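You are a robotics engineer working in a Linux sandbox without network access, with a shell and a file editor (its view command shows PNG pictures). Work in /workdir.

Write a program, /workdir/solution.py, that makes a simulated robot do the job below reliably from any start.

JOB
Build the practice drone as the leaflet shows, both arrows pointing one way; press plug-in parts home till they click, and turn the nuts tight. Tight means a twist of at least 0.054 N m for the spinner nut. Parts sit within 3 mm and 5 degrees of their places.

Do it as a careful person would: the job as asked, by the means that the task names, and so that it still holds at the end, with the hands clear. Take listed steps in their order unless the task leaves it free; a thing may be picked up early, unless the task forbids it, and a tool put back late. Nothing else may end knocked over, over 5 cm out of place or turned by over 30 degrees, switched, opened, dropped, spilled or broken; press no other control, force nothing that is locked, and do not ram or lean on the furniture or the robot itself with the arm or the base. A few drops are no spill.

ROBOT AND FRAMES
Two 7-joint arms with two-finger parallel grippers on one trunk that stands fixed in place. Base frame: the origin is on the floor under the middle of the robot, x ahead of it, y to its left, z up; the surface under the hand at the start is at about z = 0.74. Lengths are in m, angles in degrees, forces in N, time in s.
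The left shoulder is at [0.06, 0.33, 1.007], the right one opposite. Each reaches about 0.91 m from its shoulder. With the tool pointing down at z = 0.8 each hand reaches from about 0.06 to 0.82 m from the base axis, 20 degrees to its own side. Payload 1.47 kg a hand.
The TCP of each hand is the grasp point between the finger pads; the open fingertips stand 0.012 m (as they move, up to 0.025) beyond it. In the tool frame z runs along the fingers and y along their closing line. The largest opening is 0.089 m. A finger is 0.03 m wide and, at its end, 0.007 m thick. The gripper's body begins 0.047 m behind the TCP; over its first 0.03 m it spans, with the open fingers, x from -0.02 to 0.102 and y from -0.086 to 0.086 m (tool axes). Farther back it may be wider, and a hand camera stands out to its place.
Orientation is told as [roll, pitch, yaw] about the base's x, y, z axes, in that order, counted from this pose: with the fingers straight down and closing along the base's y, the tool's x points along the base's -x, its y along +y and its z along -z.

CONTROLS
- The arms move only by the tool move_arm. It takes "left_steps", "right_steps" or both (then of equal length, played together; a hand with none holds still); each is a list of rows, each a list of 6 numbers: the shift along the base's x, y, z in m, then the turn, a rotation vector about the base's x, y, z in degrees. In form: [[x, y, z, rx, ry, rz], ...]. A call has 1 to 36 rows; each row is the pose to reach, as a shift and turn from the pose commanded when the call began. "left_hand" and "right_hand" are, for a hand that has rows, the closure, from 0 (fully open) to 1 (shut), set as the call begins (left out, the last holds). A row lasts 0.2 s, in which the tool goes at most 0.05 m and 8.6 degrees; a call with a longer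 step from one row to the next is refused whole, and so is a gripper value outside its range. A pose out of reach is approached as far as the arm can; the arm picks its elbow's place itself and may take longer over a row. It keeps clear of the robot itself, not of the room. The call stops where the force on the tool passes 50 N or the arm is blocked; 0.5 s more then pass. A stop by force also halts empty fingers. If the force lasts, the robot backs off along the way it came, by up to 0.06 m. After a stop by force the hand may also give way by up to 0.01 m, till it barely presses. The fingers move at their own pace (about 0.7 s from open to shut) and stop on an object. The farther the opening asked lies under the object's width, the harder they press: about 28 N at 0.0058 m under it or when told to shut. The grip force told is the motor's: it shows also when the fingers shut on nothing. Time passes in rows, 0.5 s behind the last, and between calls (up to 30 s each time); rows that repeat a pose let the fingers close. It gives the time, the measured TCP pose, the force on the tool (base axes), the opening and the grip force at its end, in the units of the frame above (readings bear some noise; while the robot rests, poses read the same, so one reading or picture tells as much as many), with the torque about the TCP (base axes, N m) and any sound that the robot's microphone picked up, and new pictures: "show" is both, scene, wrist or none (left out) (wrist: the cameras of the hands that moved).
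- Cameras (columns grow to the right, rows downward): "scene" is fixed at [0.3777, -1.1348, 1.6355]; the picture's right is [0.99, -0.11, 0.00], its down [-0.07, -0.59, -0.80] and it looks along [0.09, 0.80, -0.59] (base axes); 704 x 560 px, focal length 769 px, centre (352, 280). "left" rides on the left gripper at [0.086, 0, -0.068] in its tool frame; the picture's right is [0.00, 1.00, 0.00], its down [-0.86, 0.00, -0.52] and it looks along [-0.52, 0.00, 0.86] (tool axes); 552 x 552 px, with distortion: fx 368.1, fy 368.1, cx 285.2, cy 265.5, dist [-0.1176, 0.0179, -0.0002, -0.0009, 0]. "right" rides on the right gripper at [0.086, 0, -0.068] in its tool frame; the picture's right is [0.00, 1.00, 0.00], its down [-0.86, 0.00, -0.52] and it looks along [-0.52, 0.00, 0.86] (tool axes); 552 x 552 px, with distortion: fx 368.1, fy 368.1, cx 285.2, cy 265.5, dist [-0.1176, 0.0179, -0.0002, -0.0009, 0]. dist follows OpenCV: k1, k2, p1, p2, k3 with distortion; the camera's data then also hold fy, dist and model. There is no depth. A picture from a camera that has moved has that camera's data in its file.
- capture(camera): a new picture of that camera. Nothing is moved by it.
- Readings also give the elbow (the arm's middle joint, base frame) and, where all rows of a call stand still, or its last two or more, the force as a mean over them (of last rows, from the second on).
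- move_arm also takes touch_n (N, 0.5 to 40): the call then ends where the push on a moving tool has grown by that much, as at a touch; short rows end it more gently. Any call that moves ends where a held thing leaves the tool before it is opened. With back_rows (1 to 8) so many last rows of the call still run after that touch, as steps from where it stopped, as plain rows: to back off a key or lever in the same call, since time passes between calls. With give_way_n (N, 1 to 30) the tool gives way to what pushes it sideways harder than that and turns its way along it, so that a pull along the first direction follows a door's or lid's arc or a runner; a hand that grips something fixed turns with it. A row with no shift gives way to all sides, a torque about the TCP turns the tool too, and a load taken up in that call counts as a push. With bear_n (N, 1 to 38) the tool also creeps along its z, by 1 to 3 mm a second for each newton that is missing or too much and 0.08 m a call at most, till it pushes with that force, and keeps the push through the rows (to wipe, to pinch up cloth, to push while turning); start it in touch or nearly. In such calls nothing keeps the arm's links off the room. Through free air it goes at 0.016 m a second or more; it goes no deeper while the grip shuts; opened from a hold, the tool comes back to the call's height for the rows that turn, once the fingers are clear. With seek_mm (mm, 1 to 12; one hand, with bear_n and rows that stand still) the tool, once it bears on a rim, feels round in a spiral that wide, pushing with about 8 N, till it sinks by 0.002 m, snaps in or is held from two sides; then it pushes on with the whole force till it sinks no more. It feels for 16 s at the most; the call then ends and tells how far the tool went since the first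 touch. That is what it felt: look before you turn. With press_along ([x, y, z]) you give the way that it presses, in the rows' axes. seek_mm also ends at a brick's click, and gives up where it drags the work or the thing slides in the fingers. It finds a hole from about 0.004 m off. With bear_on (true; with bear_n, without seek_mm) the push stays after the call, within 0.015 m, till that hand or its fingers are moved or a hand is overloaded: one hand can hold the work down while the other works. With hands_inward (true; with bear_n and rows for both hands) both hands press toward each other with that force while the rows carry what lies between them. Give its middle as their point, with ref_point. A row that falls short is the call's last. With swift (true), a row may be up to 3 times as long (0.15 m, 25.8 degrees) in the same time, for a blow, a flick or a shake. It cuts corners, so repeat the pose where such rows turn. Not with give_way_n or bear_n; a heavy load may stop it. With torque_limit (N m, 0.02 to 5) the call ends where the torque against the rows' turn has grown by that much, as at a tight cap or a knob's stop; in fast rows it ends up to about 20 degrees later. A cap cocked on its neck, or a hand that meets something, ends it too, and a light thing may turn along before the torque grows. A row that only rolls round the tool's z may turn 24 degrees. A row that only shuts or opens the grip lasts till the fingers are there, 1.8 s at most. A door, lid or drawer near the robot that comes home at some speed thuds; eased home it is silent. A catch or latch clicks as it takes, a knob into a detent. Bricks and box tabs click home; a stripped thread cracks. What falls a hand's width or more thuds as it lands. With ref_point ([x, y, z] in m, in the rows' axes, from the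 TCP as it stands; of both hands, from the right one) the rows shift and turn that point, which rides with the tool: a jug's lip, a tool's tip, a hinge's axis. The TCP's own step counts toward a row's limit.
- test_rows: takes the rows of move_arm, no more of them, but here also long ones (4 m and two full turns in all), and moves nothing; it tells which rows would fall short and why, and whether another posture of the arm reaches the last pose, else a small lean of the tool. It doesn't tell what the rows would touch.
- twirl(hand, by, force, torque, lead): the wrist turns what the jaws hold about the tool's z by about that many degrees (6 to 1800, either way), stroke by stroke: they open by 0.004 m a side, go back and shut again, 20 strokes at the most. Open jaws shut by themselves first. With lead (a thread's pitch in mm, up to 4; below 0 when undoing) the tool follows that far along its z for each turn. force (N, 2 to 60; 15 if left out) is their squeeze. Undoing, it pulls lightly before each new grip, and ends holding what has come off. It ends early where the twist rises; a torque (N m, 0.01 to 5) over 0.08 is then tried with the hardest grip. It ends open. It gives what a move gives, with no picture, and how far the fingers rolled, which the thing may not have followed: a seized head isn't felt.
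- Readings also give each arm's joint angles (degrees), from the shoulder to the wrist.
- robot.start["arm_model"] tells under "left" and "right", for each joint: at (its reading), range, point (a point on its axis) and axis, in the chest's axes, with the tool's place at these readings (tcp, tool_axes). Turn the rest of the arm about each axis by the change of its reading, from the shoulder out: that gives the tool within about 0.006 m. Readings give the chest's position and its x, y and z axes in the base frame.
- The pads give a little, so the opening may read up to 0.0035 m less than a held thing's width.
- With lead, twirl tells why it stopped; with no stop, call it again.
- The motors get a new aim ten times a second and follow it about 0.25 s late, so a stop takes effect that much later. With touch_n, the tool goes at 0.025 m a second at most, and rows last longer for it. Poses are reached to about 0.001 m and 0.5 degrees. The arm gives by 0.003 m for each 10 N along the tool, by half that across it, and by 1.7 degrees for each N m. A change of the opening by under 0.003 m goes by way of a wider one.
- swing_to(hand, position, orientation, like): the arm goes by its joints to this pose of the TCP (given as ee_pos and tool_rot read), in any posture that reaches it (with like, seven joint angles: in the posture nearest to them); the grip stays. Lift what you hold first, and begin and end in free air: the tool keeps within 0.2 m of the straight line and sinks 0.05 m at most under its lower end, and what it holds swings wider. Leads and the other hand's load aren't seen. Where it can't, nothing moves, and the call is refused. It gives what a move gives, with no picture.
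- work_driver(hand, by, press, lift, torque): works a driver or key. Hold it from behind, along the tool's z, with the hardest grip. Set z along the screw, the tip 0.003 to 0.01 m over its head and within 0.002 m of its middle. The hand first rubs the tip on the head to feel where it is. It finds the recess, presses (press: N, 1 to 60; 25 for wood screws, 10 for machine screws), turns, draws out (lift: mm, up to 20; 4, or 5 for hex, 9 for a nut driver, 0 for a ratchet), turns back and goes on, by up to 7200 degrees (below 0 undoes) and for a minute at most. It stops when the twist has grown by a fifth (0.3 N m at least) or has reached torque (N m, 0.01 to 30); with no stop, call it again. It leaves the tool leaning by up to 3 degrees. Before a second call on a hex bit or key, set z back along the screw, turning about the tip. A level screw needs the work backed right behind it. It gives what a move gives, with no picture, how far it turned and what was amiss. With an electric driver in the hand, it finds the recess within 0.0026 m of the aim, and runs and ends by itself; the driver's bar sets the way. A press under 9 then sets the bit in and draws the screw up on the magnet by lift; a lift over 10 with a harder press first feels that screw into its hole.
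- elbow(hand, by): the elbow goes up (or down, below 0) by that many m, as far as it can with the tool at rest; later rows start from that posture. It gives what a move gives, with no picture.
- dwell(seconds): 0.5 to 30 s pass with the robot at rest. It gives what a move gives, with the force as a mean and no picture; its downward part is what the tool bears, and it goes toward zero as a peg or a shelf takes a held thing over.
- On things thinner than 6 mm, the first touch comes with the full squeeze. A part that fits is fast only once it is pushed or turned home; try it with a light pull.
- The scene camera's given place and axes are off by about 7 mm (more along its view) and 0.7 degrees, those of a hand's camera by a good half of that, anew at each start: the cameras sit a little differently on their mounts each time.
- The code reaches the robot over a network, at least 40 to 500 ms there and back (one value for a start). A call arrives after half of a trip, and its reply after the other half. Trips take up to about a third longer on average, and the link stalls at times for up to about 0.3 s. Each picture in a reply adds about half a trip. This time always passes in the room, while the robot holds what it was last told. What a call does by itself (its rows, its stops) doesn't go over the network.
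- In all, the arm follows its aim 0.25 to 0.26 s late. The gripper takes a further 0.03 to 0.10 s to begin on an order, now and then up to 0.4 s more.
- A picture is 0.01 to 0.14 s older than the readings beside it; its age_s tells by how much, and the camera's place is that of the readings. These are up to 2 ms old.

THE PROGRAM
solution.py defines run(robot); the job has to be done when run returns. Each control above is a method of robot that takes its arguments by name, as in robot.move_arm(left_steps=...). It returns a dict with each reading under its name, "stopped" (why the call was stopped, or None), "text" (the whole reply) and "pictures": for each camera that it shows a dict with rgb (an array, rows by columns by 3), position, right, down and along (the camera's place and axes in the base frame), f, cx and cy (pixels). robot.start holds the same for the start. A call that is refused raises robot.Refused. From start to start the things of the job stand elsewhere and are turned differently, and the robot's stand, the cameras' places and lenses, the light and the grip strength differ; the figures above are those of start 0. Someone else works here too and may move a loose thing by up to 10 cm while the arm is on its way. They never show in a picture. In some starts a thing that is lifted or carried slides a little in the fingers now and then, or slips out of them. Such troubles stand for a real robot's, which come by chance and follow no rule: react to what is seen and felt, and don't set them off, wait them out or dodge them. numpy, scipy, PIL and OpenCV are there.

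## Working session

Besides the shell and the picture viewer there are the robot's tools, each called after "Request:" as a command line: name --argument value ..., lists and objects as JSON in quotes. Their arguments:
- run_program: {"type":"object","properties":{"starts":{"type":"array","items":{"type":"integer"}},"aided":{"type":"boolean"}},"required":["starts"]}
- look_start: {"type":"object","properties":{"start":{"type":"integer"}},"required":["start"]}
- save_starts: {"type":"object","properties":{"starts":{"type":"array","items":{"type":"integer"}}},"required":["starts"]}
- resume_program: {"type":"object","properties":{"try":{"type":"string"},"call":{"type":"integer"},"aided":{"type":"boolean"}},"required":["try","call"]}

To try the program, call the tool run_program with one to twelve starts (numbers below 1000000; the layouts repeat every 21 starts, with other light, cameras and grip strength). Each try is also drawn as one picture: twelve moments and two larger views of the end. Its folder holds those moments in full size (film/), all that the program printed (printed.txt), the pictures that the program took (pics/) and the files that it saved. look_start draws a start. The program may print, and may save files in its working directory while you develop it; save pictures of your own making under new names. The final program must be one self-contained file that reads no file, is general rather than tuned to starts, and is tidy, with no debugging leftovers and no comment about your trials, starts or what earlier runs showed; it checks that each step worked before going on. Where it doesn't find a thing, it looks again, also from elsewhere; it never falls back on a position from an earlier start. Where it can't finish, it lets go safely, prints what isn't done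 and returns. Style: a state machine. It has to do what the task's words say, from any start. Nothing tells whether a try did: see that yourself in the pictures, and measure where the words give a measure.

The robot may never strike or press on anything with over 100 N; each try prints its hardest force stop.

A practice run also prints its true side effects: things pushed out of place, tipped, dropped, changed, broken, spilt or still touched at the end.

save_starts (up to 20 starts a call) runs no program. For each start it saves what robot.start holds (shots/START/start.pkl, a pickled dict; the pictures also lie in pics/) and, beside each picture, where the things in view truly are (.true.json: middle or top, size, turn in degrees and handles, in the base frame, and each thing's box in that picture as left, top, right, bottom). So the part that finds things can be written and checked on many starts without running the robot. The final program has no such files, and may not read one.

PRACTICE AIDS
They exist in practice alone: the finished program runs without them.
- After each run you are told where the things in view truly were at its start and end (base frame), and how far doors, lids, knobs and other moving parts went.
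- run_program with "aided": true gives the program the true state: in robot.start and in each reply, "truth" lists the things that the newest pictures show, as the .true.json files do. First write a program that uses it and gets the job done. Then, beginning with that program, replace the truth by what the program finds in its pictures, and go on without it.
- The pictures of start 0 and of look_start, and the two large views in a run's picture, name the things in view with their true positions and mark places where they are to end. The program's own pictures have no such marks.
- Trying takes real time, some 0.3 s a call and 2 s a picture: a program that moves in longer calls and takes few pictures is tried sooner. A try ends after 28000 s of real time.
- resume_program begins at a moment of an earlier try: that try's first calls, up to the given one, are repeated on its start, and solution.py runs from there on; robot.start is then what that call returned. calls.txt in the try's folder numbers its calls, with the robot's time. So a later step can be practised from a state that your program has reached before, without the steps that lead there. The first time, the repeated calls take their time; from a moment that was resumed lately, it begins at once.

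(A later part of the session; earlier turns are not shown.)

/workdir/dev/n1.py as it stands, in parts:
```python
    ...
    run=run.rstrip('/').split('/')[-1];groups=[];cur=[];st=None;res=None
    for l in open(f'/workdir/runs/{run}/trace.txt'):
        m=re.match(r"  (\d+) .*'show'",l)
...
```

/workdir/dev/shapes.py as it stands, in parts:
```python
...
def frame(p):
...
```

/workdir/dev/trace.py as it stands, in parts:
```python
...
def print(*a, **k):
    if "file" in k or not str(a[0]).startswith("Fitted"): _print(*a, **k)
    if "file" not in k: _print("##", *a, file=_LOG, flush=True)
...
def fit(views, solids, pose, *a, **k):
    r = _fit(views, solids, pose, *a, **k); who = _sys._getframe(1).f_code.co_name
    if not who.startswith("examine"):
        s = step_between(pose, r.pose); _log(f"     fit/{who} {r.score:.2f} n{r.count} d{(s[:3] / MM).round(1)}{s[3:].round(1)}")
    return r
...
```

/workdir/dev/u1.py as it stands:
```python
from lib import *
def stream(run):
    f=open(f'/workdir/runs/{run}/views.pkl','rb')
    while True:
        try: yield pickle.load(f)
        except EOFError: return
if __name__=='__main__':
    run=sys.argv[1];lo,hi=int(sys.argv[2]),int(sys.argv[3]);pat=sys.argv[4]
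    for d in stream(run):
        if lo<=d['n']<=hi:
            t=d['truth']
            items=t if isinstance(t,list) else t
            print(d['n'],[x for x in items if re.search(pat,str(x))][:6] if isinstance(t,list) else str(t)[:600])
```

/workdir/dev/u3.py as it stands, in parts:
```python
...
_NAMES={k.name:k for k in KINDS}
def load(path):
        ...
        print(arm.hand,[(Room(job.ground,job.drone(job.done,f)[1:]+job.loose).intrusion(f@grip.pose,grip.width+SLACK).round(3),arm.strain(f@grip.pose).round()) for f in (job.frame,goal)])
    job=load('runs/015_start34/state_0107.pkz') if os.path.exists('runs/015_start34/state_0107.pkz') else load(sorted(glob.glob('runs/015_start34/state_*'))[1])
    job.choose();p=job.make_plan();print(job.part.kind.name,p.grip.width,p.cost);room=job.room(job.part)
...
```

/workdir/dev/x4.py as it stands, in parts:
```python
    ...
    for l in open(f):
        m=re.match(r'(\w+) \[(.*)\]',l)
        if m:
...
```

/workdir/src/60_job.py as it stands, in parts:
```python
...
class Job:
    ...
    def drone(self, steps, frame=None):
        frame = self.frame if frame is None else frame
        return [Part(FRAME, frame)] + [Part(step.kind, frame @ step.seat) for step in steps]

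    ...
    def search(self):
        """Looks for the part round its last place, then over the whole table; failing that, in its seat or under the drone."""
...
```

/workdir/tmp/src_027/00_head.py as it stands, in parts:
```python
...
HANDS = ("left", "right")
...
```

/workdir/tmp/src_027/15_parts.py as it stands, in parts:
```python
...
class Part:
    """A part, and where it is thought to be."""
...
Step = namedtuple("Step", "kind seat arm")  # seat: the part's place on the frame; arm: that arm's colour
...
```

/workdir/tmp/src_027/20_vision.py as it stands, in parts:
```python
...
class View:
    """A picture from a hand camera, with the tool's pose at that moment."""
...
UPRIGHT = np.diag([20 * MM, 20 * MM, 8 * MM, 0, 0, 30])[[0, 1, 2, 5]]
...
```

View /workdir/tmp/p.png

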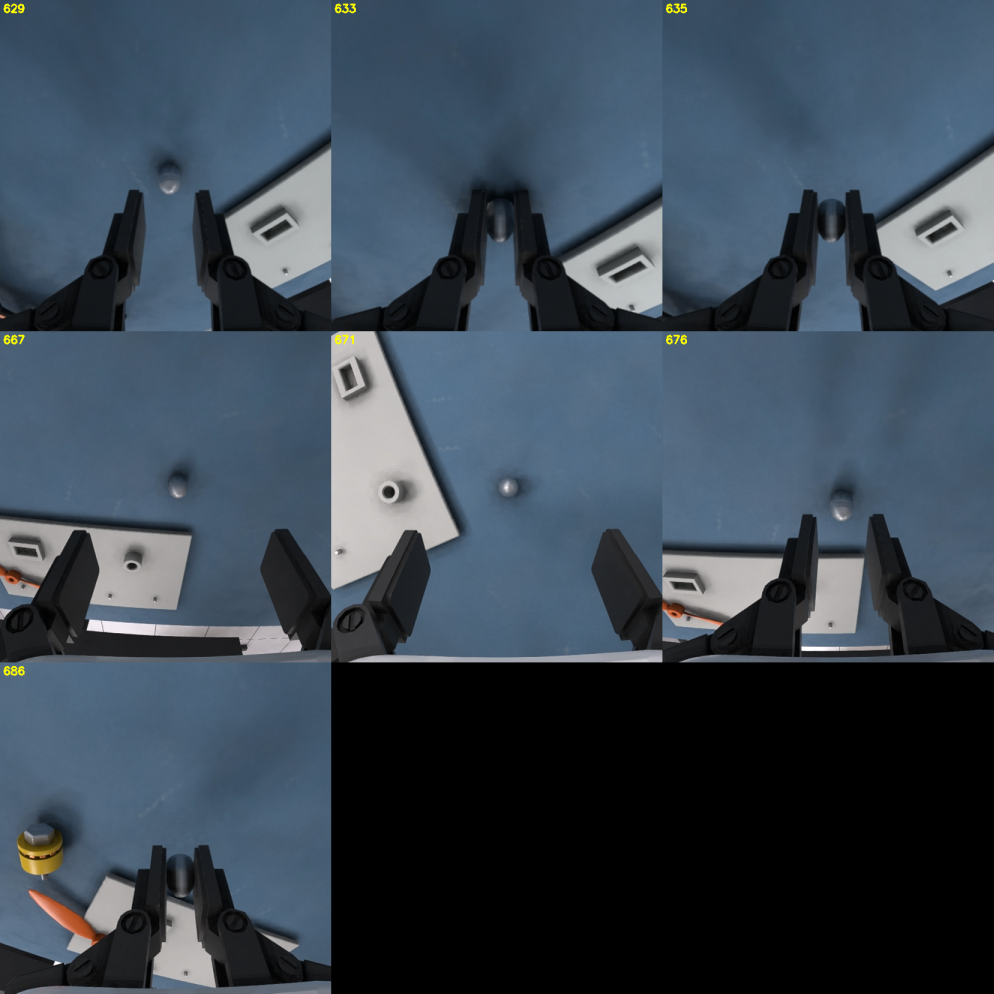

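```bash
cd /workdir; sed -n '/^def fingertip/,$p' src/10_solids.py; sed -n '640,662p' runs/028_start73/calls.txt | cut -c1-160; ls runs/028_start73 | grep -v state_; python - <<'EOF'
import cv2,numpy as np
a=[cv2.imread('runs/028_start73/film/'+f) for f in ('08_1327s.png','09_1738s.png','10_2158s.png')]
print(a[0].shape);cv2.imwrite('tmp/p.png',np.hstack([cv2.resize(x[60:360,230:560],None,fx=1.5,fy=1.5) for x in a]))
EOF
```

```text
def fingertip(opening):
    """How far the fingertips stand beyond the TCP; the fingers swing on 55 mm links."""
    return np.sqrt(0.055 ** 2 - (0.0355 - (OPEN - opening) / 2) ** 2) - 0.030


@functools.lru_cache(maxsize=None)
def fingers(millimetres, margin=0):
    """Both fingers and their links at that opening, in the tool frame."""
    inner, tip = millimetres / 2, fingertip(millimetres * MM) / MM
    sections = [[(15, inner, inner + 7, tip), (15, inner, inner + 8, tip - 18)],
                [(15, inner, inner + 14, tip - 18), (15, inner, inner + 18, tip - 38)],
                [(18, inner + 2, inner + 19, tip - 38), (18, inner + 2, inner + 42, tip - 58)],
                [(18, inner + 2, inner + 42, tip - 50), (18, 12, 48, -80)]]
    return [Solid("gripper", [(i * (x + margin), side * y, z + margin) for x, near, far, z in section
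                              for y in (near - margin, far + margin) for i in (-1, 1)])
            for section in sections for side in (-1, 1)]


HAND = [block("gripper", [(30, 50, -60), (30, 50, -78)], (10, 0)),
        block("gripper", [(42, 60, -78), (42, 60, -130)]),
        block("gripper", [(13, 30, -80), (13, 30, -125)], (-54, 0)),
        block("gripper", [(22, 26, -47), (30, 26, -105)], (82, 0)),
        lathe("gripper", [(55, -130), (55, -330)], sides=8)]


@functools.lru_cache(maxsize=None)
def gripper_points(millimetres):
    """Points all over the two fingertips, and over the rest of the gripper."""
    def scatter(solids, count):
        lines = [np.linspace(a, b, count) for solid in solids for a, b in itertools.combinations(solid.points, 2)]
        return np.unique(np.concatenate(lines).round(4), axis=0)

    solids = fingers(millimetres)
    return scatter(solids[:2], 7), np.r_[scatter(solids[2:] + HAND[-1:], 3), scatter(HAND[:-1], 7)]


640 1887.8 s move_arm
641 1890.2 s move_arm
642 1893.4 s move_arm
643 1895.3 s move_arm
644 1913.0 s move_arm
645 1937.8 s twirl
646 1939.4 s move_arm
647 1940.6 s move_arm
648 1989.0 s twirl
649 1990.4 s move_arm
650 1991.6 s move_arm
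651 2049.6 s twirl
652 2051.0 s move_arm
653 2052.0 s move_arm
654 2071.6 s twirl
655 2073.0 s move_arm
656 2074.0 s move_arm
657 2075.8 s move_arm
658 2077.6 s move_arm
659 2079.4 s move_arm
660 2080.8 s move_arm
661 2083.6 s move_arm
662 2084.6 s move_arm
calls.txt
film
film.png
pics
printed.txt
solution.py
trace.txt
views.pkl
(400, 640, 3)
```

View /workdir/tmp/p.png

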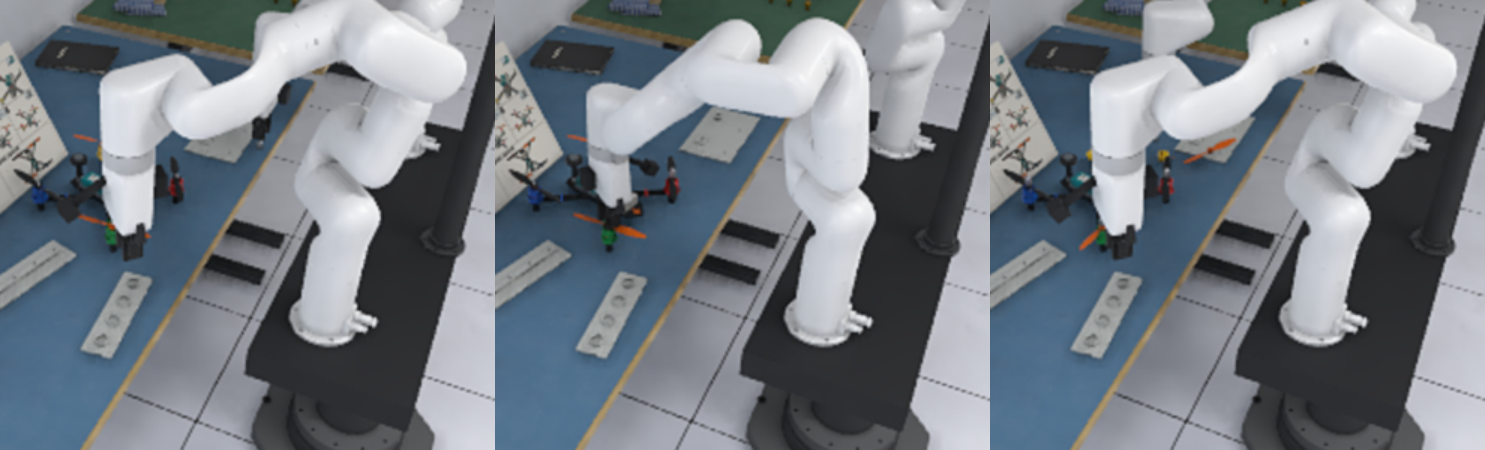

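```bash
cd /workdir/dev; cat u3.py | head -20; cat > y1.py <<'EOF'
from u1 import *
from u3 import load,_NAMES
S={}
for run in sorted(glob.glob('/workdir/runs/02[78]_*'))[int(sys.argv[1])::2]:
    ns={};st=None
    for l in open(run+'/trace.txt'):
        m=re.match(r'(\w+) \[(.*)\]',l)
        if m: st,kind=m[1],m[2]
        m=re.match(r"  (\d+) .*wrist",l)
        if m and st=='line_up' and re.search('nut|prop',kind): ns[int(m[1])]=kind
    job=load(sorted(glob.glob(run+'/state_*'))[0])
    for d in stream(run[14:]):
        if d['n'] not in ns: continue
        s=d['state'];job.frame=s['frame'];job.done=[Step(_NAMES[n],a,b) for n,a,b in s['done']];arm=s['todo'][0][2]
        p=dict(d['pic']);p['rgb']=cv2.imdecode(p['rgb'],1);v=View(p,job.arms[HANDS.index(d['hand'])].lens,d['opening'])
        held=Part(_NAMES[ns[d['n']]],v.tool@s['held'])
        for step in job.done:
            if step.arm==arm:
                f=fit([v],step.kind.solids,job.frame@step.seat,UPRIGHT/8,[held,*job.drone([o for o in job.done if o is not step])],(5,3,2))
                S.setdefault((held.kind.name[-4:],step.kind.name[-5:]),[]).append((round(f.score,2),f.count,run[-9:-7]+'_'+run[-2:],d['n']))
for k in S: print(k,len(S[k]),[(float(a),*b) for a,*b in sorted(S[k])[:5]],np.median([x[0] for x in S[k]]))
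EOF
export OMP_NUM_THREADS=1; python y1.py 0 & python y1.py 1; wait
```

```text
from lib import *
import zlib
class R:
    class Refused(Exception): pass
_NAMES={k.name:k for k in KINDS}
def load(path):
    d=pickle.loads(zlib.decompress(open(path,'rb').read()))
    r=R();r.start=dict(pickle.load(open('/workdir/tmp/start.pkl','rb')));r.start.update(d['start']);job=Job(r)
    job.frame,job.held=d['frame'],d['held']
    job.done,job.todo=([Step(_NAMES[n],s,a) for n,s,a in d[key]] for key in('done','todo'))
    job.loose=[Part(_NAMES[n],p) for n,p in d['loose']];job.arm=job.arms[d['arm']]
    for a,v in zip(job.arms,d['arms']): a.lens.error,a.lens.gain,a.aim,a.bias=v
    job.ground=Ground.__new__(Ground);job.ground.__dict__.update(d['ground'])
    return job
if __name__=='__main__':
    if not os.path.exists('tmp/start.pkl'): pickle.dump(survey(21)[0]['start'],open('tmp/start.pkl','wb'))
    job=load('runs/015_start31/state_0088.pkz');a=job.arms[0]
    print(a.kinematics.limits.T)
    for p in [tool_pose([.585,-.045,.85],-35,55),tool_pose([.607,-.06,.878],-35,31)]+[aimed_at(np.array([x,y,TABLE]),d,h,l) for x,y,d,h,l in SURVEY]:
        print(place(p).round(2),a.kinematics.solve(p)[0].round(),a.strain(p))
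('ller', 'motor') 33 [(0.63, 27, '7__47', 388), (0.73, 22, '7__47', 363), (0.73, 30, '8__62', 501), (0.73, 33, '7__52', 428), (0.79, 29, '7__49', 409)] 0.86
(' nut', 'motor') 29 [(0.71, 70, '7__47', 486), (0.74, 69, '8__62', 695), (0.76, 74, '7__45', 681), (0.81, 70, '8__55', 456), (0.81, 73, '7__49', 631)] 0.88
(' nut', 'eller') 29 [(0.14, 212, '8__62', 695), (0.29, 189, '7__47', 571), (0.68, 192, '7__47', 528), (0.68, 195, '8__60', 443), (0.72, 186, '8__62', 609)] 0.78
('ller', 'motor') 34 [(0.59, 32, '7__46', 392), (0.72, 36, '8__73', 446), (0.74, 35, '8__68', 385), (0.75, 32, '7__54', 347), (0.76, 29, '7__46', 366)] 0.85
(' nut', 'motor') 35 [(0.2, 108, '8__73', 809), (0.28, 69, '8__73', 713), (0.76, 67, '7__50', 513), (0.77, 70, '8__68', 478), (0.77, 74, '7__48', 1061)] 0.84
(' nut', 'eller') 35 [(0.08, 159, '8__73', 809), (0.12, 143, '8__73', 713), (0.21, 144, '8__73', 640), (0.23, 162, '8__56', 604), (0.67, 147, '7__48', 595)] 0.81
```

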